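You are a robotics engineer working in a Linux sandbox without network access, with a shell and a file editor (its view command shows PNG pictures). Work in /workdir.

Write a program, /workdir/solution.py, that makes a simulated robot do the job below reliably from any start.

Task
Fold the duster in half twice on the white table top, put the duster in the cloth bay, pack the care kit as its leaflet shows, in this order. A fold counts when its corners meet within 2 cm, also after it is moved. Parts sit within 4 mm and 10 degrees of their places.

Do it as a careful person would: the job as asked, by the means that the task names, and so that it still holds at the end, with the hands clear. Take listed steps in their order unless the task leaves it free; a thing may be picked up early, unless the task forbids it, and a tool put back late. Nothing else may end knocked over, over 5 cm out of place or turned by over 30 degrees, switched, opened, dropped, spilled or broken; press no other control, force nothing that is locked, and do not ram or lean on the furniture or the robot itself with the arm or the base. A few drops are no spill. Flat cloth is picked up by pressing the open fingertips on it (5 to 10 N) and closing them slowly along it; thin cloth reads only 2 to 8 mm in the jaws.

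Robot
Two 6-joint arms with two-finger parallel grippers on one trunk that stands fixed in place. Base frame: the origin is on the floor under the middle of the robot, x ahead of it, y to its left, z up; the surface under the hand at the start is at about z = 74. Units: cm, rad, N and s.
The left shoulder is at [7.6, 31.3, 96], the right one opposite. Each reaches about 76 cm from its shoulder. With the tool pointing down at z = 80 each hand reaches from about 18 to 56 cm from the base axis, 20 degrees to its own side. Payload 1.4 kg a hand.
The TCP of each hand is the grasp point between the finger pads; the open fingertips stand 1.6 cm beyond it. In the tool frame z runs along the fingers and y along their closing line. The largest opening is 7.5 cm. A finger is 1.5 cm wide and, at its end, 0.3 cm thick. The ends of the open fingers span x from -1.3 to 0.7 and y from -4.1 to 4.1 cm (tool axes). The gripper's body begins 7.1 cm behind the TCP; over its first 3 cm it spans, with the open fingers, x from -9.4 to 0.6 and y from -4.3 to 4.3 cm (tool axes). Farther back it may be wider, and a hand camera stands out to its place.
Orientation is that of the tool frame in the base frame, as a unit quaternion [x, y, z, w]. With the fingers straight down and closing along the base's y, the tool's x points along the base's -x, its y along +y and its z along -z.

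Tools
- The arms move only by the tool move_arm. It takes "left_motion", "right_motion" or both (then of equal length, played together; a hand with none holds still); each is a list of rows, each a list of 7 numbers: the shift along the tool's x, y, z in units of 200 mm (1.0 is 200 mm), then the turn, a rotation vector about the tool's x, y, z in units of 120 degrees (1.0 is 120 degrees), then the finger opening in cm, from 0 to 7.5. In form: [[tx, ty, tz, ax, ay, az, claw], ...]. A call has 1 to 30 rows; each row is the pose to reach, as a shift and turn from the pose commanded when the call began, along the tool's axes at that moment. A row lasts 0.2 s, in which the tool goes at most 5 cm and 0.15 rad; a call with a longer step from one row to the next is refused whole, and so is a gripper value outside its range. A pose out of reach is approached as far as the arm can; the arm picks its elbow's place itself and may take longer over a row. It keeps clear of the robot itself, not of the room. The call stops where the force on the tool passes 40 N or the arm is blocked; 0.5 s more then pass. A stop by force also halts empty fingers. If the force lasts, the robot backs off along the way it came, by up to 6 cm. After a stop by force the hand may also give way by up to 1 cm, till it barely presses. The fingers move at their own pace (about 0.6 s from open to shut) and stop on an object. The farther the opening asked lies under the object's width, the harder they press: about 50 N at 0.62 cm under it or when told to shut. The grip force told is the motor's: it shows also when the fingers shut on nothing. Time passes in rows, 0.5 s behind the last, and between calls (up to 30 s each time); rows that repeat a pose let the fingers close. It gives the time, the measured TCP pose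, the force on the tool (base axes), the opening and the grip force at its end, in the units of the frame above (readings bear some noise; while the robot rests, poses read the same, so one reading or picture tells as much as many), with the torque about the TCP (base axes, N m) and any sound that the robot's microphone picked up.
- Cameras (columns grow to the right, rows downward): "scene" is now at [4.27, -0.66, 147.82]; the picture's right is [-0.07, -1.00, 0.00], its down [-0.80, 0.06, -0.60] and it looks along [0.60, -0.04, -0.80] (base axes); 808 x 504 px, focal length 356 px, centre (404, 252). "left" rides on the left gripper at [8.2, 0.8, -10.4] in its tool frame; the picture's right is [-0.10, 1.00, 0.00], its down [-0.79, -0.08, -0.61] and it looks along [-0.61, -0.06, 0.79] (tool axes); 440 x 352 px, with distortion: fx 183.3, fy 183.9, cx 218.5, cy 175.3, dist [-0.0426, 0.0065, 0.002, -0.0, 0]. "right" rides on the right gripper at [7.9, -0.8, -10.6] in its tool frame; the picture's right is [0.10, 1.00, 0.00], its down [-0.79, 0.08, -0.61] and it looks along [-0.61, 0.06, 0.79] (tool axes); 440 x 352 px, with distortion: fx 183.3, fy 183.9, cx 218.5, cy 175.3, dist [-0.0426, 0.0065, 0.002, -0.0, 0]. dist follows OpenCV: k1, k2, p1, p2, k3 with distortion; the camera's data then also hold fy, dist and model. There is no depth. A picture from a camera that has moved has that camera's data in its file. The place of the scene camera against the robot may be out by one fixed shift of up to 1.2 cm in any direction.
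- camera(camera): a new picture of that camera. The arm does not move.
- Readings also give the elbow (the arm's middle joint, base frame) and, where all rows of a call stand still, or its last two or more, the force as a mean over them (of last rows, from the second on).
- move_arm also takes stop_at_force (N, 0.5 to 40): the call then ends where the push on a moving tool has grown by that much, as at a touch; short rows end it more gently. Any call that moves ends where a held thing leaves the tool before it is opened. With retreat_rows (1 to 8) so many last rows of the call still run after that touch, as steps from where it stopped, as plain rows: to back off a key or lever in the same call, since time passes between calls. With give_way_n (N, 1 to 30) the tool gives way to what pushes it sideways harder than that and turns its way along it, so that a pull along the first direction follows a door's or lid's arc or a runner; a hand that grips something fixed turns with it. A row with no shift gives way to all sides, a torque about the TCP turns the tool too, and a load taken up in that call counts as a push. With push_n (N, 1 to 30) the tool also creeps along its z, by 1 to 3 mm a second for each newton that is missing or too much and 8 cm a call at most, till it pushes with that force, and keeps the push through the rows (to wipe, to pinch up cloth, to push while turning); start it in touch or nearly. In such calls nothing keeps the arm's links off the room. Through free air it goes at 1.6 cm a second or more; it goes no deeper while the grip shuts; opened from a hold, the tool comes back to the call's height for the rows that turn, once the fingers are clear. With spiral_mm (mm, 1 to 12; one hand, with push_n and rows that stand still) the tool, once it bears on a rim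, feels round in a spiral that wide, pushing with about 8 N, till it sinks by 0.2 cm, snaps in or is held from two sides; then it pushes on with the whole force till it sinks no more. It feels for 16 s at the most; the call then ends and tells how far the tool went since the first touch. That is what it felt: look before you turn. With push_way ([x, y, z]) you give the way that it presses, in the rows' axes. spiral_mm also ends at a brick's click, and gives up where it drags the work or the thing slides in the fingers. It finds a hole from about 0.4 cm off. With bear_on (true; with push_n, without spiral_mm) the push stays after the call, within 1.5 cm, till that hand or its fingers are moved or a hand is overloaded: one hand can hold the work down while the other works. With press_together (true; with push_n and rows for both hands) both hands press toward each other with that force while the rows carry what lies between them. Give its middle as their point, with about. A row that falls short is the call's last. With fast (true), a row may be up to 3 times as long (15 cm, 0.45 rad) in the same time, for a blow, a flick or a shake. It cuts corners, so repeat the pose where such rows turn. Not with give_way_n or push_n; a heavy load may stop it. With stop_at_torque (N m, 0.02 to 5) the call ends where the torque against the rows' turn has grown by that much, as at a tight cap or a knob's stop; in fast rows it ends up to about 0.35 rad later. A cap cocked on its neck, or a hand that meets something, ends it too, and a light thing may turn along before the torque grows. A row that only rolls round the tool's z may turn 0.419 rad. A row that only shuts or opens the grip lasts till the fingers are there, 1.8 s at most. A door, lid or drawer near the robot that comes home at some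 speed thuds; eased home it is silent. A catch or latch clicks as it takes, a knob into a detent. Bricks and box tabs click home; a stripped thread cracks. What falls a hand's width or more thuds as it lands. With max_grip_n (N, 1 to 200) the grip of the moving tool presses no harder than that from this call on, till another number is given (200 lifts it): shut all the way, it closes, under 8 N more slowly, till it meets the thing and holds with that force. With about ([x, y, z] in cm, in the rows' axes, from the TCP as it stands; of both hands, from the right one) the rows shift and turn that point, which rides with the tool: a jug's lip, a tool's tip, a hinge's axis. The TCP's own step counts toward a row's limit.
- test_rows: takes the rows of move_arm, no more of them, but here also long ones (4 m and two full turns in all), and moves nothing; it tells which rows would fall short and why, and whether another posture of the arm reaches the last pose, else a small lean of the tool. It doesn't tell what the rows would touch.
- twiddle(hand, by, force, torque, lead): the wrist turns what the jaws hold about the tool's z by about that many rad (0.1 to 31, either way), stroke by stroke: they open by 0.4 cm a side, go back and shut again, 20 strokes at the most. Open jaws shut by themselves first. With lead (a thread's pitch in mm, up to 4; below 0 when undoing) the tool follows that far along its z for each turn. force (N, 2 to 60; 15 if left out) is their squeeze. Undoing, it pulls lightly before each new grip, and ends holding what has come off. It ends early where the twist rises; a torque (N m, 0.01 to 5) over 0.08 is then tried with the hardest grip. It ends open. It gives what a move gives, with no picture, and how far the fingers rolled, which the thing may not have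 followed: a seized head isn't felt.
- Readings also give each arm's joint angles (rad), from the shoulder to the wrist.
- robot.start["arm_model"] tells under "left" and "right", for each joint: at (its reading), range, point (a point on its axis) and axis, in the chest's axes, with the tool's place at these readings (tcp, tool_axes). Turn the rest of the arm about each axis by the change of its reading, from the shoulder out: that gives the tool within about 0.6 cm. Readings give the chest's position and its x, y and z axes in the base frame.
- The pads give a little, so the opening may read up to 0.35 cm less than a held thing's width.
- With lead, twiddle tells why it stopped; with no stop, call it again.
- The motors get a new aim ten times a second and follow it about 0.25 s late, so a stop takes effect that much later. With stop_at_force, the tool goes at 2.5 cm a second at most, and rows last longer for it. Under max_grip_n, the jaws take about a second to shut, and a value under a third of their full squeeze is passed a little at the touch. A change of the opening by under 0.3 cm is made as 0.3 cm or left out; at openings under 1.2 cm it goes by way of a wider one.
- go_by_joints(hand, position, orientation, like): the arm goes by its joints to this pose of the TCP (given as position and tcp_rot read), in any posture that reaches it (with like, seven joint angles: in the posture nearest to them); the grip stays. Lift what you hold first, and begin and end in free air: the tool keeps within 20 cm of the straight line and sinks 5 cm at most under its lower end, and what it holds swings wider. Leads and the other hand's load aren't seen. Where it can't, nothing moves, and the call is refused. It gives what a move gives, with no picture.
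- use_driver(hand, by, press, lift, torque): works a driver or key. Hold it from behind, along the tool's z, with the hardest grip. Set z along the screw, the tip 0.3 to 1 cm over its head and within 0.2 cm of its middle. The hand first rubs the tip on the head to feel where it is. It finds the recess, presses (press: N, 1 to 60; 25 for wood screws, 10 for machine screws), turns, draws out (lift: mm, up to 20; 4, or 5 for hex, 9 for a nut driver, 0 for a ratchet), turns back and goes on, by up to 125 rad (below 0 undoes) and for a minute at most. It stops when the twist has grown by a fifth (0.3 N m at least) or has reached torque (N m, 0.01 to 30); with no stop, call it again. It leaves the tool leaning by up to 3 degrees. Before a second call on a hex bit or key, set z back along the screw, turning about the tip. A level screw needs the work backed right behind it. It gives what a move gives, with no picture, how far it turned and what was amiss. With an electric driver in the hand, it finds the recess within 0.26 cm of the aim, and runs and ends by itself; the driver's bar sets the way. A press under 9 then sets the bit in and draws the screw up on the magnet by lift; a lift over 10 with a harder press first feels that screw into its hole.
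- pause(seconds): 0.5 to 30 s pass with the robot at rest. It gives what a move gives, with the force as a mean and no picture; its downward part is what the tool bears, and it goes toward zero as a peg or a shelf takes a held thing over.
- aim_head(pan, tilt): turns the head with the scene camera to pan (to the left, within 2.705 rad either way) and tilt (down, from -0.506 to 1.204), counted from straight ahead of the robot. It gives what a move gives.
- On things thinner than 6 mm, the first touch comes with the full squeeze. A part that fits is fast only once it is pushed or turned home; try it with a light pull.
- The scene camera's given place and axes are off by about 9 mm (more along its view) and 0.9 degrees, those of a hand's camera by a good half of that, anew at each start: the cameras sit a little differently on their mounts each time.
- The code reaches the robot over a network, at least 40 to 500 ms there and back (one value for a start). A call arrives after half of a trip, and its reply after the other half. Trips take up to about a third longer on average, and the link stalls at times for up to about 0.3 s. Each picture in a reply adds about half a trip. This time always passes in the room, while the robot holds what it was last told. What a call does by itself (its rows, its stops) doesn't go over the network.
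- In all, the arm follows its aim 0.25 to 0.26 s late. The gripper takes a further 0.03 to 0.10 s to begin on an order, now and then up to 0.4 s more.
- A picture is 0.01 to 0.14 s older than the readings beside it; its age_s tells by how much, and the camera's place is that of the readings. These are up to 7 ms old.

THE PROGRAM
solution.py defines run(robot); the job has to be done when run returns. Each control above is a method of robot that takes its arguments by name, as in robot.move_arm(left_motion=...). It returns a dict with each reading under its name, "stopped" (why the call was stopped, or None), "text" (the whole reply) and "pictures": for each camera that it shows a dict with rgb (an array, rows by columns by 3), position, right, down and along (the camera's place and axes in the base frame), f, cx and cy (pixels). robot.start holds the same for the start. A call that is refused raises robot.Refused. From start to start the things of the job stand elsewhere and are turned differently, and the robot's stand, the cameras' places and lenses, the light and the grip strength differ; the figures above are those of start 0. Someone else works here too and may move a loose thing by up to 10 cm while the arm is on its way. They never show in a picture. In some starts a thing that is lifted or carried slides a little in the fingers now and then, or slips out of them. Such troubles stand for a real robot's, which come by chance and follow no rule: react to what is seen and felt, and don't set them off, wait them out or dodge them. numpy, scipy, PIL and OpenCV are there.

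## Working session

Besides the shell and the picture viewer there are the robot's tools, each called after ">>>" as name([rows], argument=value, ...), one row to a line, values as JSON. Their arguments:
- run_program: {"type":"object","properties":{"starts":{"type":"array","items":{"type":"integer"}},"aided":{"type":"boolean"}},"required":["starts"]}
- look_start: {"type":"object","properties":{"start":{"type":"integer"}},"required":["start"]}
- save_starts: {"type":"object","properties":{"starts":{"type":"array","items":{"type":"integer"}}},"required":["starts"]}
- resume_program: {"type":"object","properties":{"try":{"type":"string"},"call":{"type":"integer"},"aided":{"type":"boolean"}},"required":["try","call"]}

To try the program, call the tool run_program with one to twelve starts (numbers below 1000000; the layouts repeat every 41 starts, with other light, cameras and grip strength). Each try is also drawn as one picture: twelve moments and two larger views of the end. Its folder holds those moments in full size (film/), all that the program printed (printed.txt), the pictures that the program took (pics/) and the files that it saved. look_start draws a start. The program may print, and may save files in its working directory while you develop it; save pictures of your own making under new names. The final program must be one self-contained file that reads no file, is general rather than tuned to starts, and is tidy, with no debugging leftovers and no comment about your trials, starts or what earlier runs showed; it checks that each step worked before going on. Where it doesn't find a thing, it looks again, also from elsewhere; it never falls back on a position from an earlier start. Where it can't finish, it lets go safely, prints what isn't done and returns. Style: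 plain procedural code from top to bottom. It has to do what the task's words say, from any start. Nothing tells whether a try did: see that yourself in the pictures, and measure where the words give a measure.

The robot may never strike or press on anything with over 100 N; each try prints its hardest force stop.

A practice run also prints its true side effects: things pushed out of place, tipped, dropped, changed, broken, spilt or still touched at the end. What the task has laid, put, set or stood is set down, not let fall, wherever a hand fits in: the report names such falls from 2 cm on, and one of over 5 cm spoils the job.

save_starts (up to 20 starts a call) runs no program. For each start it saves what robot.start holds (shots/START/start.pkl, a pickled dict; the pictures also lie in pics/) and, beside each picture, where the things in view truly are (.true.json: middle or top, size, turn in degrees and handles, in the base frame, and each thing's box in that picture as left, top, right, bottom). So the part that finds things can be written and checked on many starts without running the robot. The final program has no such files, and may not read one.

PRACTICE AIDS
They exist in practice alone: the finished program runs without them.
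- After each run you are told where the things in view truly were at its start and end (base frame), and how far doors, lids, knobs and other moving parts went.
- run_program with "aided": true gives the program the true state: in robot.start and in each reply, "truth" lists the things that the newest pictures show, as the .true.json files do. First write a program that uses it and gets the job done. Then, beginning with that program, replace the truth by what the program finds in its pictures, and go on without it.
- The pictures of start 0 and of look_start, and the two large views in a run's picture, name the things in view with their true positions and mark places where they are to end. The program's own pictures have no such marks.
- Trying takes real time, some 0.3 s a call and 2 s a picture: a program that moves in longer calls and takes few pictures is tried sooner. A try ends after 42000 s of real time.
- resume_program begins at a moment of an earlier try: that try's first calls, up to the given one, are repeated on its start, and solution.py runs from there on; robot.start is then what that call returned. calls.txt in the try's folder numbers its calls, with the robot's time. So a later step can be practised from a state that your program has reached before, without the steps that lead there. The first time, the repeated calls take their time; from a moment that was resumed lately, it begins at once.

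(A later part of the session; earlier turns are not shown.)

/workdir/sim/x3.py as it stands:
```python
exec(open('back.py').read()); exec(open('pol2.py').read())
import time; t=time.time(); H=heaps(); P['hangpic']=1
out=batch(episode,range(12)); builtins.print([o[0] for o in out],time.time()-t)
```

```bash
cd /workdir/dev && sed -n 700,970p e_cloth.py; cat y2.py; cat x3.py
```

```text
    holds = {hand: corner_hold(hand, corner, -SIDE[hand], pitch_for(length - 5), 2.5, 6.6, -2.0)
             for hand, corner in end_corners(middle + ahead * width / 2, ahead, length).items()}
    print("UNFOLD")  # DEV
    if fit_together(holds):
        take_up(holds)
        lay_out(norm(between_hands()), HANGS - 2.2)
        smooth_far_hem()


def turn_strip(outline):
    """Presses both hands on the duster that is folded once and turns it on the table till it points ahead."""
    middle, first, _, _ = rectangle_of(outline)
    goal, frames = np.array([max(49.0, S["zone"][0] + 17), S["zone"][1] + 1]), []
    for share in [0] * 5 + list(np.linspace(0, 1, 20)) + [1] * 2:
        angle, centre = first * (1 - share), middle + share * (goal - middle)
        frames.append({hand: holding(hand, centre - side * 9 * heading(angle), 0.5, rot([-0.3 * side * math.cos(angle), 0, 0])
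                                     @ tool(angle + 0.455 - 0.925 * side)) for hand, side in SIDE.items()})
    S["grip"].update({hand: 0.0 for hand in SIDE})
    approach({hand: raised(pose, 4.0) for hand, pose in frames[0].items()})
    if play(rows_through([{hand: (*raised(pose, up), 0.0) for hand, pose in frames[0].items()} for up in (1.5, 0.3, 0.3)], 2.0)):
        press([{hand: (p - at(give_of(hand, (p, R)), 0) * min(k / 4, 1), R, 0.0) for hand, (p, R) in frame.items()}
               for k, frame in enumerate(frames)], 4)
    travel({hand: [(S["aim"][hand][0] + [0, side, 3.0], S["aim"][hand][1])] for hand, side in SIDE.items()}, 2.0)


def at_hem(ahead, trail, pitch):
    return rot(at(left_of(ahead) * trail, 0)) @ tool(angle_of(ahead) - math.pi / 2, pitch)


def at_crease(ahead, trail, yaw):
    return rot(at(left_of(ahead) * trail, 0)) @ rot(at(0.45 * ahead, 0)) @ tool(angle_of(ahead) + yaw)


def take_both_layers(corners, ahead):
    """Takes the near end of the strip. A scoop would leave the lower of the two loose corners lying. So the right hand
    lifts the crease, and the left one slides a finger under both hems beside the corners that still lie."""
    def crease_up(share):
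        spot = crease + share ** 2 * (3.0 * ahead + 3.8 * along)
        return holding("right", spot, 8.4 * share, at_crease(ahead, 0.4 * share ** 2, 0.0), ahead)

    def under_hem(depth, height, opening=6.0):
        R = at_hem(ahead, -0.6, 0.6)
        lower_tip = at(corner["tip"] + depth * ahead - 3.7 * along, TABLE_Z + height) + behind
        return lower_tip + R[:, 1] * np.sign(R[:2, 1] @ ahead) * opening / 2 - R @ TIP, R, float(opening)

    along, corner, behind = left_of(ahead), dict(corners["left"], legs=4.75), np.zeros(3)
    hold = corner_hold("right", corners["right"], 1, 0.12, 2.7, 2.4)
    if hold is None:
        raise LostHold
    take_up({"right": hold}, layers=2)
    crease, S["grip"]["left"] = tip_of("right")[:2], 6.0
    carry_cloth({"right": [crease_up(0.35)]}, 1.0)
    approach({"left": under_hem(-1.5, 4.0)[:2]})
    corner = corner_in(look("left"), corner, 2.0, CLOTH_Z + 0.1) or dict(corner, tip=corner["tip"] - 0.6 * along)
    play(rows_through([{"left": under_hem(-1.5, height), "right": (*crease_up(share), 0.0)}
                       for share, height in ((0.6, 3.0), (0.8, 2.0), (1, 2.0), (1, 2.0))], 1.0))
    behind = np.clip(S["aim"]["left"][0] - S["pose"]["left"][0], -1.5, 1.5)
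    print("behind", behind); show("ready", ahead)  # DEV
    play(rows_through([{"left": under_hem(depth, 1.1)} for depth in (-0.7, 1.6, 1.6)], 0.8))
    show("in", ahead)  # DEV
    for height in (1.1, 1.6):
        if play([{"left": under_hem(1.6, height, opening)} for opening in (*np.arange(gap("left"), 0.6, -0.4), 0, 0, 0)]):
            break
    show("shut", ahead)  # DEV
    if not all(map(has_cloth, SIDE)):
        play(rows_through([{"left": under_hem(-3, 4.0, 3.0)}], 0.5))
        travel({"right": [crease_up(share) for share in (0.8, 0.6, 0.4, 0.15)]}, 1.0)
        raise LostHold


def with_strip(corner, span, stations):
    """The ways of the hands that hold the strip's end, through stations: how far short of this far left corner, how
    high, and how much the fingers trail. The twist of the crease in the right hand takes up some cloth."""
    ahead = heading(angle_of(corner["inward"]) + 0.75 * math.pi)
    left = corner["tip"] - 4.2 * left_of(ahead)
    right = left - span * left_of(ahead)
    return {"left": [holding("left", left - short * ahead, height, at_hem(ahead, trail, 0.3), ahead)
                     for short, height, trail in stations],
            "right": [holding("right", right - short * ahead, 0.85 * height, at_crease(ahead, max(trail, 0.4), -1.1), ahead)
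                      for short, height, trail in stations]}


def second_fold(outline):
    """Folds the strip into a square: takes its near end, draws the strip into reach, and lays that end on the far one."""
    middle, angle, length, width = rectangle_of(outline)
    ahead = heading(angle)
    corners = end_corners(middle - ahead * length / 2, -ahead, width)
    set_layers(ahead); S["P0"] = corners["left"]["tip"]; print("START", layers(ahead))  # DEV
    take_both_layers(corners, ahead)
    S["askew"], span = True, norm(tip_of("left") - tip_of("right")) + TAUT
    drawn = max(42.0, S["zone"][0] + 14) - corners["left"]["tip"][0]
    far = {"tip": corners["left"]["tip"] + drawn * ahead, "inward": heading(angle - 0.75 * math.pi), "legs": 4.75}
    carry_cloth(with_strip(far, span, [(drawn - 4, 6.5, -0.2), (13, 12.5, 0), (18.5, 15.8, 0)]), 1.5)
    for reach, stations in ((7.0, [(16, 11.8, 0), (12, 10.2, 0.1), (8.5, 7.6, 0.35)]), (2.5, [(4.7, 4.2, TRAIL)] * 2),
                            (1.5, [(2.8, 2.4, TRAIL)] + [(2.6, 1.4, TRAIL)] * 2)):
        show("lay", ahead)  # DEV
        seen = corner_in(look("left"), far, reach, CLOTH_Z + 0.3)
        far = seen or far
        behind = (S["aim"]["left"][0] - S["pose"]["left"][0])[:2] * [0, 1]
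        carry_cloth(with_strip(dict(far, tip=far["tip"] + behind), span, stations), 1.3)
    show("down", ahead)  # DEV
    ahead = heading(angle_of(far["inward"]) + 0.75 * math.pi)
    open_along(ahead, [(0.8, 0.4, 0), (1.6, 1, 0), (2.4, 1.6, 0), (3.2, 2.2, 0.2), (4, 3, 0.6), (4, 3.5, 1.6), (4, 3.8, 3), (4, 3.8, 4)])
    S["folds"], S["open corner"] = 2, angle_of(-far["inward"])
    keep(look("left"), "Lreleased"); print("RELEASED", layers(ahead))  # DEV
    withdraw(["right"])
    pat({"left": corner_in(look("left"), far, 2.0, CLOTH_Z + 0.3) or far})
    keep(look("left"), "Lpatted"); print("PATTED", layers(ahead))  # DEV
    S["askew"] = not layers_meet({"left": far}, 1.9, 1.8)


# ---------------------------------------------------------------- putting the duster in the bay

def diagonal_of(outline):
    """The middle of the folded duster, and the way from there to its open corner."""
    middle, angle, length, width = rectangle_of(outline)
    S["open corner"] += wrap(angle + math.pi / 4 - S["open corner"], math.pi / 2)
    out = heading(S["open corner"])
    return middle, out * (width + length) / math.sqrt(8)


def slide_to_bay(outline):
    """Presses the open fingertips on the folded duster and slides it beside the bay, its second crease foremost."""
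    middle, diagonal = diagonal_of(outline)
    turn = wrap(angle_of(S["caddy"][1][:, 1]) + math.pi / 4 - S["open corner"])
    poses = [holding("right", middle + share * (beside_bay() - middle), 0.7,
                     tool(bearing("right", (middle + beside_bay()) / 2) + turn * (share - 0.5)))
             for share in list(np.linspace(0, 1, 27)) + [1] * 3]
    S["grip"]["right"] = 7.0
    approach({"right": raised(poses[0], 4.0)})
    if play(rows_through([{"right": (*raised(poses[0], up), 7.0)} for up in (1.5, 0.5, 0.5)], 2.0)):
        bear_evenly({"right": poses[0]}, 4)
        p0, R0 = S["aim"]["right"]
        press([{"right": (p + p0 - poses[0][0], R0 @ poses[0][1].T @ R, 7.0)} for p, R in poses], 4)
        S["open corner"] += turn
    st("right", "slid")  # DEV
    straight("right", *raised(S["aim"]["right"], 5.0), step=1.5)


def beside_bay(distance=CADDY_HALF[1] + 14):
    return placed(np.array([BAY_X, distance, 0]), S["caddy"])[:2]


def stow(outline):
    """Scoops up the middle of the second crease, which wraps all layers, and tows the duster over the rim into the bay."""
    middle, diagonal = diagonal_of(outline)
    hold = corner_hold("right", {"tip": middle + left_of(diagonal), "inward": -unit(left_of(diagonal))}, 1, 0.1, CLOTH / 4, 3.0)
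    if hold is None:
        raise LostHold
    take_up({"right": hold}, 7, 4)
    watch("right", "got"); print("GOT", layers(heading(S["open corner"] - math.pi / 4)))  # DEV
    here, ahead = tip_of("right")[:2], S["caddy"][1][:, 0]
    stations = [(here - 2 * left_of(ahead), 2.2, 0.5)]
    stations += [(beside_bay(y), height, 1) for y, height in ((13, 5.0), (9, 5.3), (3, 5.0), (-1.5, 3.6), (-5.5, 1.9))]
    carry_cloth({"right": [holding("right", spot, height, rot(ahead * TRAIL * share) @ tool(angle_of(ahead), 0.1))
                           for spot, height, share in stations]}, 1.0)
    watch("right", "tow"); print("TOW", layers(heading(math.pi / 2)))  # DEV
    open_along(-left_of(ahead), [(0.8, 0.4, 0), (1.6, 1, 0), (2.4, 1.6, 0), (3.2, 2.2, 0.2), (4, 3, 0.8), (4, 3, 2), (4, 3, 4), (4, 3, 6)], ["right"])
    S["folds"] = 3


def corner_views(corners):
    """Close pictures of these corners, from outside and from so low down that the edges of the layers show."""
    poses = {}
    for hand, corner in corners.items():
        spot = corner["tip"] + 6.5 * corner["inward"]
        yaw = bearing(hand, spot) + np.clip(wrap(angle_of(corner["inward"]) - bearing(hand, spot)), -1.7, 1.7)
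        poses[hand] = holding(hand, spot, 2.4 + 8 * level_at(spot), tool(yaw, 0.62 - 0.5 * level_at(spot)))
        S["grip"][hand] = OPEN
    if all(norm(pose[0] - S["aim"][hand][0]) < 12 for hand, pose in poses.items()):
        travel({hand: [raised(pose, 1.5), pose, pose] for hand, pose in poses.items()})
    else:
        approach(poses)
    return {hand: look(hand) for hand in corners}


def edge_marks(light):
    """Where this even picture of a corner shows sharp lines; those along its rows or columns may be faint."""
    detail, marks = cv2.GaussianBlur(light, (0, 0), 1.5) - cv2.GaussianBlur(light, (0, 0), 3.2), 0
    for across, down, least in ((0.1, 0.1, 0.014), (12, 0.1, 0.011), (0.1, 12, 0.011)):
        drawn_out = cv2.GaussianBlur(detail, (0, 0), sigmaX=across, sigmaY=down)
        contrast = cv2.GaussianBlur(np.hypot(drawn_out, 3 * np.hypot(*np.gradient(drawn_out))), (0, 0), 1.5)
        crest = contrast > 0.7 * cv2.dilate(contrast, np.ones((15, 15))) * (across != down)
        marks |= np.uint8(crest & (contrast > max(least, 2.6 * np.median(contrast[100:, 100:]))))
    _, labels, sizes, _ = cv2.connectedComponentsWithStats(marks)
    return marks * (sizes[:, 2:4].max(1) > 24)[labels]


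def top_corner(view, corner, z):
    """The corner of the top layer: the nearest point to the outline's corner that can be reached from well inside
    without crossing an edge."""
    legs = np.array([heading(angle_of(corner["inward"]) + side * math.pi / 4) for side in (1, -1)])
    spots = corner["tip"] + np.dstack(np.meshgrid(*[np.arange(-2, 8, 0.05)] * 2)) @ legs
    light = np.log(np.float32(view["rgb"]) + 10) @ np.float32([0.4, 0.4, 0.2])
    marks = edge_marks(sample(light, project(view, np.dstack([spots, np.full(spots.shape[:2], z)]))))
    smooth = cv2.erode(1 - marks, np.ones((31, 31)), borderValue=0)
    smooth[:45] = smooth[:, :45] = 0
    labels = cv2.connectedComponents(smooth)[1]
    inner = labels[140:, 140:]
    if not inner.any():
        return spots[-1, -1]
    top = cv2.dilate(np.uint8(labels == np.bincount(inner[inner > 0]).argmax()), np.ones((43, 43)))
    return spots[top > 0][np.linalg.norm(spots[top > 0] - corner["tip"], axis=1).argmin()]


def layers_meet(corners, short, over=math.inf):
    """Whether at these corners the top layer ends less than short from the outline's corner, and less than over
    from where the corner is given."""
    views, meet = corner_views(corners), True
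    for hand, corner in corners.items():
        z = CLOTH_Z + 0.2 + level_at(corner["tip"] + 5 * corner["inward"])
        seen = corner_in(views[hand], dict(corner, legs=6.0), 3.0, z)
        tip = seen and top_corner(views[hand], seen, z)
        meet &= bool(seen and norm(tip - seen["tip"]) < short and norm(tip - corner["tip"]) < over)
        checked(hand, views[hand], corners, seen, tip)  # DEV
    meet = oracle(meet)  # DEV
    return meet


def open_corner(outline):
    middle, diagonal = diagonal_of(outline)
    return {"tip": middle + diagonal, "inward": -unit(diagonal)}


def is_strip(outline):
    _, _, length, width = rectangle_of(outline)
    print("is_strip", width, length, area_of(outline) / (width * length))  # DEV
    return 13.9 < width < 15.7 and 28 < length < 31.5 and area_of(outline) > 0.9 * width * length


def is_square(outline):
    _, _, length, width = rectangle_of(outline)
    print("is_square", width, length, area_of(outline) / (width * length))  # DEV
    return 13.5 < width and length < 16.3 and area_of(outline) > 0.84 * width * length


def is_in_bay(outline):
    return np.abs(in_caddy_frame(outline) - [BAY_X, 0]).max() < BAY_HALF + 0.6


# ---------------------------------------------------------------- the cloth's place

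def choose_zone():
    """The middle of the near end of the patch of table on which the duster is spread."""
    x, y = S["table"]
    S["zone"] = np.array([max(25.0, x - 33), max(y + 1.5, -1.5)])
    S["felt table"] = {hand: TABLE_Z for hand in SIDE}


def in_zone(spots, extra=0.0):
    x, y = (spots - S["zone"]).T
    return (x < 40 + extra) & (y < 26 + extra)


def note_duster(outline):
    (x, y), sizes, angle = cv2.minAreaRect(np.float32(outline))
    S["duster"] = ((np.array([x, y, TABLE_Z]), rot([0, 0, math.radians(angle)])), np.append(sizes, 4.4) / 2, False)


def clear_zone():
    """Stands the parts that are in the duster's way farther to the left."""
    for _ in range(16):
        check_parts()
        extra = {name: 5.0 if name == "bottle" else PARTS[name]["size"][0] / 2 - 1 for name in S["parts"]}
        names = [name for name, pose in S["parts"].items() if in_zone(pose[0][:2], extra[name])]
        names.sort(key=lambda name: (name != "bottle", norm(S["parts"][name][0][:2] - BASE["left"][:2])))
        if not any(shift_part("left", name, S["zone"] + [8, 40], lambda spots: ~in_zone(spots, extra[name] + 1.5))
                   for name in names):
            print("zone left with", names)  # DEV
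            break
        park("left")

def rel(tag, O):
    for hand in ('right',): keep(look(hand), 'R' + tag)
    C = np.array(tr()[0]) + at(gauge(), 0)
    print('REL', tag, [[(c - O[h]).round(1).tolist() for c in C if norm(c - O[h]) < 9] for h in SIDE], strip_err(heading(0)), [(tip_of(h) - O[h]).round(1) for h in SIDE])

def run(robot):
    k = variant(); print('VAR', k)
    resume(robot, *(('165_start3', 'edge30') if robot.start['time'] < 460 else ('165_start30', 'edge30'))); resync(*SIDE); S['grip'].update(left=0.0, right=0.0)
    O = {h: tip_of(h) for h in SIDE}; way = -left_of(unit(between_hands())); start = dict(S['aim'])
    A = lambda w, lo, hi, up=0, t=0: [(w, a, up, t) for a in np.arange(lo, hi, 0.7)]
    groups = [[[(0.6, 0, 0, 0), (1, 0.3, 0, 0), (1, 0.8, 0, 0), (1, 1.4, 0, 0)], A(1, 2.1, 5) + [(1, 5.3, 1, 0), (1, 5.3, 3.5, 0)]],
              [[(0.7, 0.6, 0, 0), (1.4, 1.4, 0, 0), (1.4, 2.0, 0, 0)], A(1.4, 2.7, 5) + [(1.4, 5.3, 1, 0), (1.4, 5.3, 3.5, 0)]],
              [[(0, 0, 0, .13), (0, 0, -.1, .26), (0.7, 0.7, -.3, .39), (1.5, 1.5, -.4, .52), (2.3, 2.3, -.4, .6), (3, 3, -.4, .6), (3, 3.5, -.4, .6)], A(3, 4, 8, -.4, .6) + [(3, 8, 1, .6), (3, 8, 3.5, .6)]],
              [[(0, 0.4, -.3, 0), (0.6, 0.8, -.4, 0), (1, 1.3, -.4, 0.1), (1, 2, -.4, 0.2)], A(1, 2.5, 5, -.4, .3) + [(1, 5.3, 1, .3), (1, 5.3, 3.5, .3)]]][k % 4]
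    for i, g in enumerate(groups):
        frames = []
        for opening, ahead, up, t in g:
            frames.append({})
            for h, (p, R) in start.items():
                R2 = rot(at(left_of(way) * -t, 0)) @ R
                tip = placed(TIP, (p, R)) + R2[:, 1] * np.sign(R[:2, 1] @ -way) * opening / 2 + at(way * ahead, up)
                frames[-1][h] = (*holding(h, tip[:2], tip[2] - S["felt table"][h], R2), float(opening))
        play(frames); rel(str(i), O)

def run(robot):
    resume(robot, '165_start1', 'turned45'); resync('left', 'right')
    turn_strip(see_cloth('a')); withdraw()
    try:
        second_fold(see_cloth('b'))
        withdraw(); o = see_cloth('packet'); is_square(o); note_duster(o); mark('packet'); stow(o)
        withdraw(); o = see_cloth('bay'); print(is_in_bay(o), is_square(o), layers_meet({"right": open_corner(o)}, 2.0))
    except LostHold:
        lost()
```

```bash
cd /workdir/dev && cat a_core.py
```

```text
"""Folds the duster twice, puts it in the cloth bay and packs the care kit."""
import math
import re

import cv2
import numpy as np
from scipy.optimize import linear_sum_assignment
from scipy.spatial import cKDTree
from scipy.spatial.transform import Rotation

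# Lengths are in cm and angles in rad. Poses are (position, axes) in the base frame, corrected by the calibration.
TABLE_Z = 74.0
OPEN = 7.5
UP = np.array([0.0, 0.0, 1.0])
SIDE = {"left": 1.0, "right": -1.0}
TIP = np.array([0.0, 0.0, 1.6])
FINGERS_DOWN = np.diag([-1.0, 1.0, -1.0])

# The arms' build: a yaw joint on a column, three pitch joints, a side joint and a roll joint.
# The columns stand on a plate, given by its front left top corner.
BASE = {"left": np.array([6.0, 30.0, 96.0]), "right": np.array([6.0, -30.0, 96.0])}
PLATE = np.array([16.3, 46.0, 86.0])
WRIST_IN_TOOL = np.array([-4.4, 0.0, -16.64])
UPPER, FORE, WRIST_LINK, SHOULDER_OUT, FORE_BEND = 26.4, 25.22, 7.39, 2.0, 0.2404
LOW = np.array([-2.58, -1.53, 0.55, -1.535, -1.535, -2.059])
HIGH = np.array([2.58, 2.05, 3.054, 1.535, 1.535, 2.059])

S = {}


class Failed(Exception):
    """A step could not be done."""


# ---------------------------------------------------------------- geometry

def rot(v):
    return cv2.Rodrigues(np.array(v, float))[0]


def rotvec(m):
    return Rotation.from_matrix(m).as_rotvec()


def norm(v):
    return float(np.linalg.norm(v))


def unit(v):
    v = np.asarray(v, float)
    return v / (np.linalg.norm(v, axis=-1, keepdims=True) + 1e-12)


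def wrap(angle, period=2 * math.pi):
    return (angle + period / 2) % period - period / 2


def at(xy, z):
    return np.array([xy[0], xy[1], z], float)


def heading(angle):
    return np.array([math.cos(angle), math.sin(angle)])


def angle_of(v):
    return math.atan2(v[1], v[0])


def left_of(v):
    return np.array([-v[1], v[0]])


def chain(a, b):
    return a[0] + a[1] @ b[0], a[1] @ b[1]


def inverse(a):
    return -a[1].T @ a[0], a[1].T


def raised(pose, height):
    return pose[0] + UP * height, pose[1]


def turned(pose, angle):
    return pose[0], pose[1] @ rot([0, 0, angle])


def nudged(pose, change):
    return pose[0] + change[:3], rot(change[3:6]) @ pose[1]


def robust_fit(errors, x, spread, scales):
    """Finds the x near zero (within about spread) that makes most of the errors small; scales narrow down."""
    x, spread = np.array(x, float), np.asarray(spread, float)
    for scale in scales:
        error = errors(x)
        slope = np.stack([(errors(x + 1e-5 * step) - error) / 1e-5 for step in np.eye(len(x))], 1)
        change = np.zeros(len(x))
        for _ in range(6):
            weighted = slope.T / (scale ** 2 + (error + slope @ change) ** 2)
            change = -np.linalg.solve(weighted @ slope + np.diag(spread ** -2), weighted @ error + x / spread ** 2)
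        x += change
    return x


# ---------------------------------------------------------------- the arms' kinematics

def tool(yaw=0.0, pitch=0.0, roll=0.0):
    """Fingers down, then leaning towards the heading yaw by pitch; they close across that heading."""
    return rot([0, 0, yaw]) @ rot([0, -pitch, 0]) @ rot([roll, 0, 0]) @ FINGERS_DOWN


def bearing(hand, p):
    return angle_of(np.asarray(p, float)[:2] - BASE[hand][:2])


def wrist_axes(angles):
    return rot([0, angles[0] - math.pi, 0]) @ rot([angles[1], 0, 0]) @ FINGERS_DOWN @ rot([0, 0, angles[2]])


def wrist_angles(hand, p, R):
    local = rot([0, 0, -bearing(hand, p + R @ WRIST_IN_TOOL)]) @ R
    z = local[:, 2]
    link = unit([z[0], 0, z[2]])
    x = np.array([link[2], 0, -link[0]])
    return np.array([math.atan2(link[0], link[2]) % (2 * math.pi), math.asin(np.clip(z[1], -1, 1)),
                     math.atan2(np.cross(x, local[:, 0]) @ z, x @ local[:, 0])])


def wrist_pose(hand, p, angles):
    local = wrist_axes(angles)
    across = -(local @ WRIST_IN_TOOL)[1] / max(norm((p - BASE[hand])[:2]), 1e-6)
    return rot([0, 0, bearing(hand, p) - math.asin(np.clip(across, -1, 1))]) @ local


def joints_for(hand, p, R):
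    w = p + R @ WRIST_IN_TOOL - BASE[hand]
    aim, side, roll = wrist_angles(hand, p, R)
    out = norm(w[:2]) - WRIST_LINK * math.sin(aim) - SHOULDER_OUT
    high = w[2] - WRIST_LINK * math.cos(aim)
    bend = math.acos(np.clip((out ** 2 + high ** 2 - UPPER ** 2 - FORE ** 2) / (2 * UPPER * FORE), -1, 1))
    shoulder = math.atan2(out, high) - math.atan2(FORE * math.sin(bend), UPPER + FORE * math.cos(bend))
    elbow = bend + FORE_BEND
    return np.array([angle_of(w), shoulder, elbow, wrap(aim - shoulder - elbow), side, roll])


def pose_for(hand, q):
    links = ((UPPER, q[1]), (FORE, q[1] + q[2] - FORE_BEND), (WRIST_LINK, q[1] + q[2] + q[3]))
    wrist = [SHOULDER_OUT + sum(size * math.sin(a) for size, a in links), 0,
             sum(size * math.cos(a) for size, a in links)]
    turn = rot([0, 0, q[0]])
    R = turn @ wrist_axes([q[1] + q[2] + q[3], q[4], q[5]])
    return BASE[hand] + turn @ wrist - R @ WRIST_IN_TOOL, R


def true_pose(hand, read):
    """Where the tool really is when the motors read this pose."""
    fix = S["fix"][hand]
    return chain(chain(fix["base"], pose_for(hand, joints_for(hand, *read) + fix["joints"])), fix["tool"])


def motor_joints(hand, p, R):
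    fix = S["fix"][hand]
    return joints_for(hand, *chain(chain(inverse(fix["base"]), (p, R)), inverse(fix["tool"]))) - fix["joints"]


def margin(hand, p, R, joints=slice(6)):
    """How far the nearest joint is from its limit at this pose; below zero it is out of reach."""
    q = motor_joints(hand, p, R)
    return float(np.minimum(q - LOW, HIGH - q)[joints].min())


# ---------------------------------------------------------------- moving

def note(reply):
    S["last"] = reply
    for hand in SIDE:
        S["read"][hand] = (np.array(reply[hand + "_position"], float),
                           Rotation.from_quat(reply[hand + "_tcp_rot"]).as_matrix())
        S["pose"][hand] = true_pose(hand, S["read"][hand])
    return reply


def resync(*hands):
    """Takes the pose that a hand has reached as the one commanded."""
    for hand in hands:
        S["sent"][hand], S["aim"][hand] = S["read"][hand], S["pose"][hand]


def other_hand(hand):
    return "left" if hand == "right" else "right"


def gap(hand):
    return S["last"][hand + "_finger_gap"]


def row_of(step, opening):
    return [float(v) for v in (*step[0] / 20, *rotvec(step[1]) / math.radians(120), opening)]


def play(frames, **options):
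    """Runs rows given as {hand: (position, axes, opening)}; tells whether all of them ran in full."""
    frames = rows_through(frames, 14.0 if options.get("fast") else 4.6)
    for first in range(0, len(frames), 30):
        chunk = frames[first:first + 30]
        motions, sent = {}, {}
        for hand in chunk[0]:
            motions[hand + "_motion"] = []
            for p, R, opening in (frame[hand] for frame in chunk):
                sent[hand] = pose_for(hand, motor_joints(hand, p, R))
                motions[hand + "_motion"].append(row_of(chain(inverse(S["sent"][hand]), sent[hand]), opening))
        reply = note(S["robot"].move_arm(**motions, **options))
        whole = not reply["stopped"] and "hand out of reach" not in reply["text"]
        for hand, (p, R, opening) in chunk[-1].items():
            S["grip"][hand], S["sent"][hand], S["aim"][hand] = opening, sent[hand], (p, R)
            if not whole or "push_n" in options or norm(p - S["pose"][hand][0]) > 6:
                resync(hand)
        if not whole:
            print("   PLAY", reply["stopped"], [l for l in reply["text"].split("\n") if "out of reach" in l])  # DEV
            return False
    return True


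def rows_through(frames, step=4.6):
    """Fills in rows between frames so that no hand passes the limits of a row."""
    last = {hand: S["aim"][hand] for hand in frames[0]}
    rows = []
    for frame in frames:
        turns = {hand: rotvec(last[hand][1].T @ frame[hand][1]) for hand in frame}
        count = max(1, *(math.ceil(max(norm(frame[hand][0] - last[hand][0]) / step, norm(turns[hand]) / 0.135))
                         for hand in frame))
        for share in np.arange(1, count + 1) / count:
            rows.append({hand: (last[hand][0] + (p - last[hand][0]) * share,
                                last[hand][1] @ rot(turns[hand] * share), opening)
                         for hand, (p, _, opening) in frame.items()})
        last = {hand: frame[hand][:2] for hand in frame}
    return rows


def reachable_pose(hand, p, angles):
    """The pose with these wrist angles, the fingers leaning outwards as much as the reach needs."""
    for lean in np.arange(0, 1.5, 0.015):
        R = wrist_pose(hand, p, angles - [lean, 0, 0])
        if margin(hand, p, R, slice(1, 4)) > 0.04:
            return R
    return wrist_pose(hand, p, angles)


def frames_along(ways, step=4.0):
    """Frames that take each hand through its list of (position, axes); the hands pass their way points together."""
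    last = {hand: (S["aim"][hand][0], wrist_angles(hand, *S["aim"][hand])) for hand in ways}
    frames = []
    for goals in zip(*ways.values()):
        goals = {hand: (p, wrist_angles(hand, p, R)) for hand, (p, R) in zip(ways, goals)}
        count = max(1, *(math.ceil(max(norm(p - last[hand][0]) / step, np.abs(a - last[hand][1]).max() / 0.115))
                         for hand, (p, a) in goals.items()))
        for share in np.arange(1, count + 1) / count:
            frame = {}
            for hand, (p, angles) in goals.items():
                p0, angles0 = last[hand]
                between = p0 + (p - p0) * share
                frame[hand] = (between, reachable_pose(hand, between, angles0 + (angles - angles0) * share),
                               S["grip"][hand])
            frames.append(frame)
        last = goals
    return frames


def travel(ways, step=4.0, **options):
    return play(frames_along(ways, step), **options)


def accepted(ways):
    """Asks the robot whether the hands could take their ways, from the second pose on, without meeting the robot itself."""
    motions = {hand + "_motion": [row_of(chain(inverse(S["sent"][hand]), pose_for(hand, motor_joints(hand, *pose))),
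                                         S["grip"][hand]) for pose in way] for hand, way in ways.items()}
    for rows in motions.values():
        for before, row in zip(rows, rows[1:]):
            if math.dist(before[3:6], row[3:6]) > 1.5:
                row[3:6] = (row[3:6] - 3 * unit(row[3:6])).tolist()
    short = " ".join(re.findall(r"fall short: row ([\d, ]+)", S["robot"].test_rows(**motions)["text"]))
    return all(row == "1" for row in re.findall(r"\d+", short))


def has_room(hand, pose, spare=0.7):
    """Whether the hand keeps clear of the robot's own body at this pose, with some room to spare."""
    p, R = pose
    if p[0] > 33 or p[2] > 98 and abs(p[1]) > 50:
        return True
    half_rolled = turned((p + [10, 0, 8], R), -0.6 * wrist_angles(hand, p, R)[2])
    return accepted({hand: [half_rolled, (p + [6, 0, 6], R), (p + [0, 0, 3], R), (p - [spare, 0, 0], R)]})


def with_room(hand, pose):
    """The same pose, moved as far ahead as it takes to clear the robot's own body."""
    return next(moved for moved in ((pose[0] + [ahead, 0, 0], pose[1]) for ahead in range(0, 32, 2))
                if has_room(hand, moved))


def straight(hand, p, R=None, step=3.0, rest=0, **options):
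    """Moves in a straight line without changing the lean for the sake of reach."""
    frame = {hand: (np.asarray(p, float), S["aim"][hand][1] if R is None else R, S["grip"][hand])}
    return play(rows_through([frame], step) + [frame] * rest, **options)


def set_grip(hands, openings, **options):
    return play([{hand: (*S["aim"][hand], opening) for hand in hands} for opening in openings], **options)


def park(*hands):
    """Lifts the hands and takes them to the sides, out of the scene camera's way."""
    ways = {}
    for hand in hands:
        p, R = S["aim"][hand]
        rest = (np.array([22.0, 52.0 * SIDE[hand], 100.0]), tool(0.9 * SIDE[hand], 0.1))
        if norm(p - rest[0]) > 3:
            up = with_room(hand, (at(p, max(p[2], 94.0)), R))
            ways[hand] = [up, (np.array([max(up[0][0], 30.0), up[0][1], up[0][2]]), R) if abs(p[1]) < 44 else up, rest]
    if ways and not travel(ways):
        for hand, way in ways.items():
            if not travel({hand: [(S["aim"][hand][0] + [6, 0, 3], S["aim"][hand][1]), way[-1]]}):
                regain_posture(hand, way[-1])


def regain_posture(hand, pose):
    """Takes an arm that is stuck, as with its elbow bent the wrong way, to this pose by its joints."""
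    q = motor_joints(hand, *pose)
    p, R = pose_for(hand, q)
    try:
        note(S["robot"].go_by_joints(hand=hand, position=p.tolist(), like=np.insert(q, 2, 0.0).tolist(),
                                     orientation=Rotation.from_matrix(R).as_quat().tolist()))
    except S["robot"].Refused as refusal:
        print("The arm cannot be moved by its joints:", refusal)
    resync(hand)


# ---------------------------------------------------------------- cameras

def camera_of(shot):
    axes = np.array([shot["right"], shot["down"], shot["along"]], float).T
    return {"pose": (np.array(shot["position"], float), Rotation.from_matrix(axes).as_matrix()),
            "f": np.array([shot["f"], shot.get("fy", shot["f"])], float),
            "c": np.array([shot["cx"], shot["cy"]], float),
            "dist": np.array(shot.get("dist", np.zeros(5)), float), "rgb": np.asarray(shot["rgb"], np.uint8)}


def raw_picture(name):
    reply = S["robot"].camera(camera=name)
    S["truth"] = {t["name"]: t for t in reply.get("truth", [])}  # DEV
    return dict(camera_of(reply["pictures"][name]), name=name, gap=gap(name) if name in SIDE else None)


def calibrated(cam):
    """The same picture with the camera's true pose; of a hand's camera also with the tool's pose at that moment."""
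    fix = S["fix"][cam["name"]]
    if cam["name"] == "scene":
        return dict(cam, pose=nudged(cam["pose"], fix))
    held_at = true_pose(cam["name"], chain(cam["pose"], inverse(fix["told mount"])))
    return dict(cam, pose=chain(held_at, fix["mount"]), tool=held_at)


def picture(name):
    return calibrated(raw_picture(name))


def distort(xy, k):
    x, y = xy[..., 0], xy[..., 1]
    r2 = np.minimum(x * x + y * y, 3.5)
    radial = 1 + r2 * (k[0] + r2 * (k[1] + r2 * k[4]))
    return np.stack([x * radial + 2 * k[2] * x * y + k[3] * (r2 + 2 * x * x),
                     y * radial + k[2] * (r2 + 2 * y * y) + 2 * k[3] * x * y], -1)


def project(cam, points):
    q = (np.asarray(points, float) - cam["pose"][0]) @ cam["pose"][1]
    return distort(q[..., :2] / np.maximum(q[..., 2:], 0.01), cam["dist"]) * cam["f"] + cam["c"]


def sights(cam, pixels):
    """The unit rays through these pixels in the camera's own axes."""
    seen = (np.asarray(pixels, float) - cam["c"]) / cam["f"]
    xy = seen.copy()
    for _ in range(8):
        xy += seen - distort(xy, cam["dist"])
    return unit(np.concatenate([xy, np.ones_like(xy[..., :1])], -1))


def on_plane(cam, pixels, z):
    p, R = cam["pose"]
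    rays = sights(cam, pixels) @ R.T
    return p + rays * ((z - p[2]) / np.minimum(rays[..., 2], -1e-3))[..., None]


def sample(image, pixels, outside=None):
    """The image's values at these pixels; beyond its border outside, or else the border's."""
    pixels = np.clip(pixels, -1e4, 1e4).astype(np.float32)
    flat = pixels.reshape(-1, 2)
    padded = np.zeros((-(-len(flat) // 256) * 256, 2), np.float32)
    padded[:len(flat)] = flat
    border = cv2.BORDER_REPLICATE if outside is None else cv2.BORDER_CONSTANT
    values = cv2.remap(image, padded.reshape(-1, 256, 2), None, cv2.INTER_LINEAR, borderMode=border,
                       borderValue=[outside or 0] * 4)
    return values.reshape(-1, *image.shape[2:])[:len(flat)].reshape(pixels.shape[:-1] + image.shape[2:])
```

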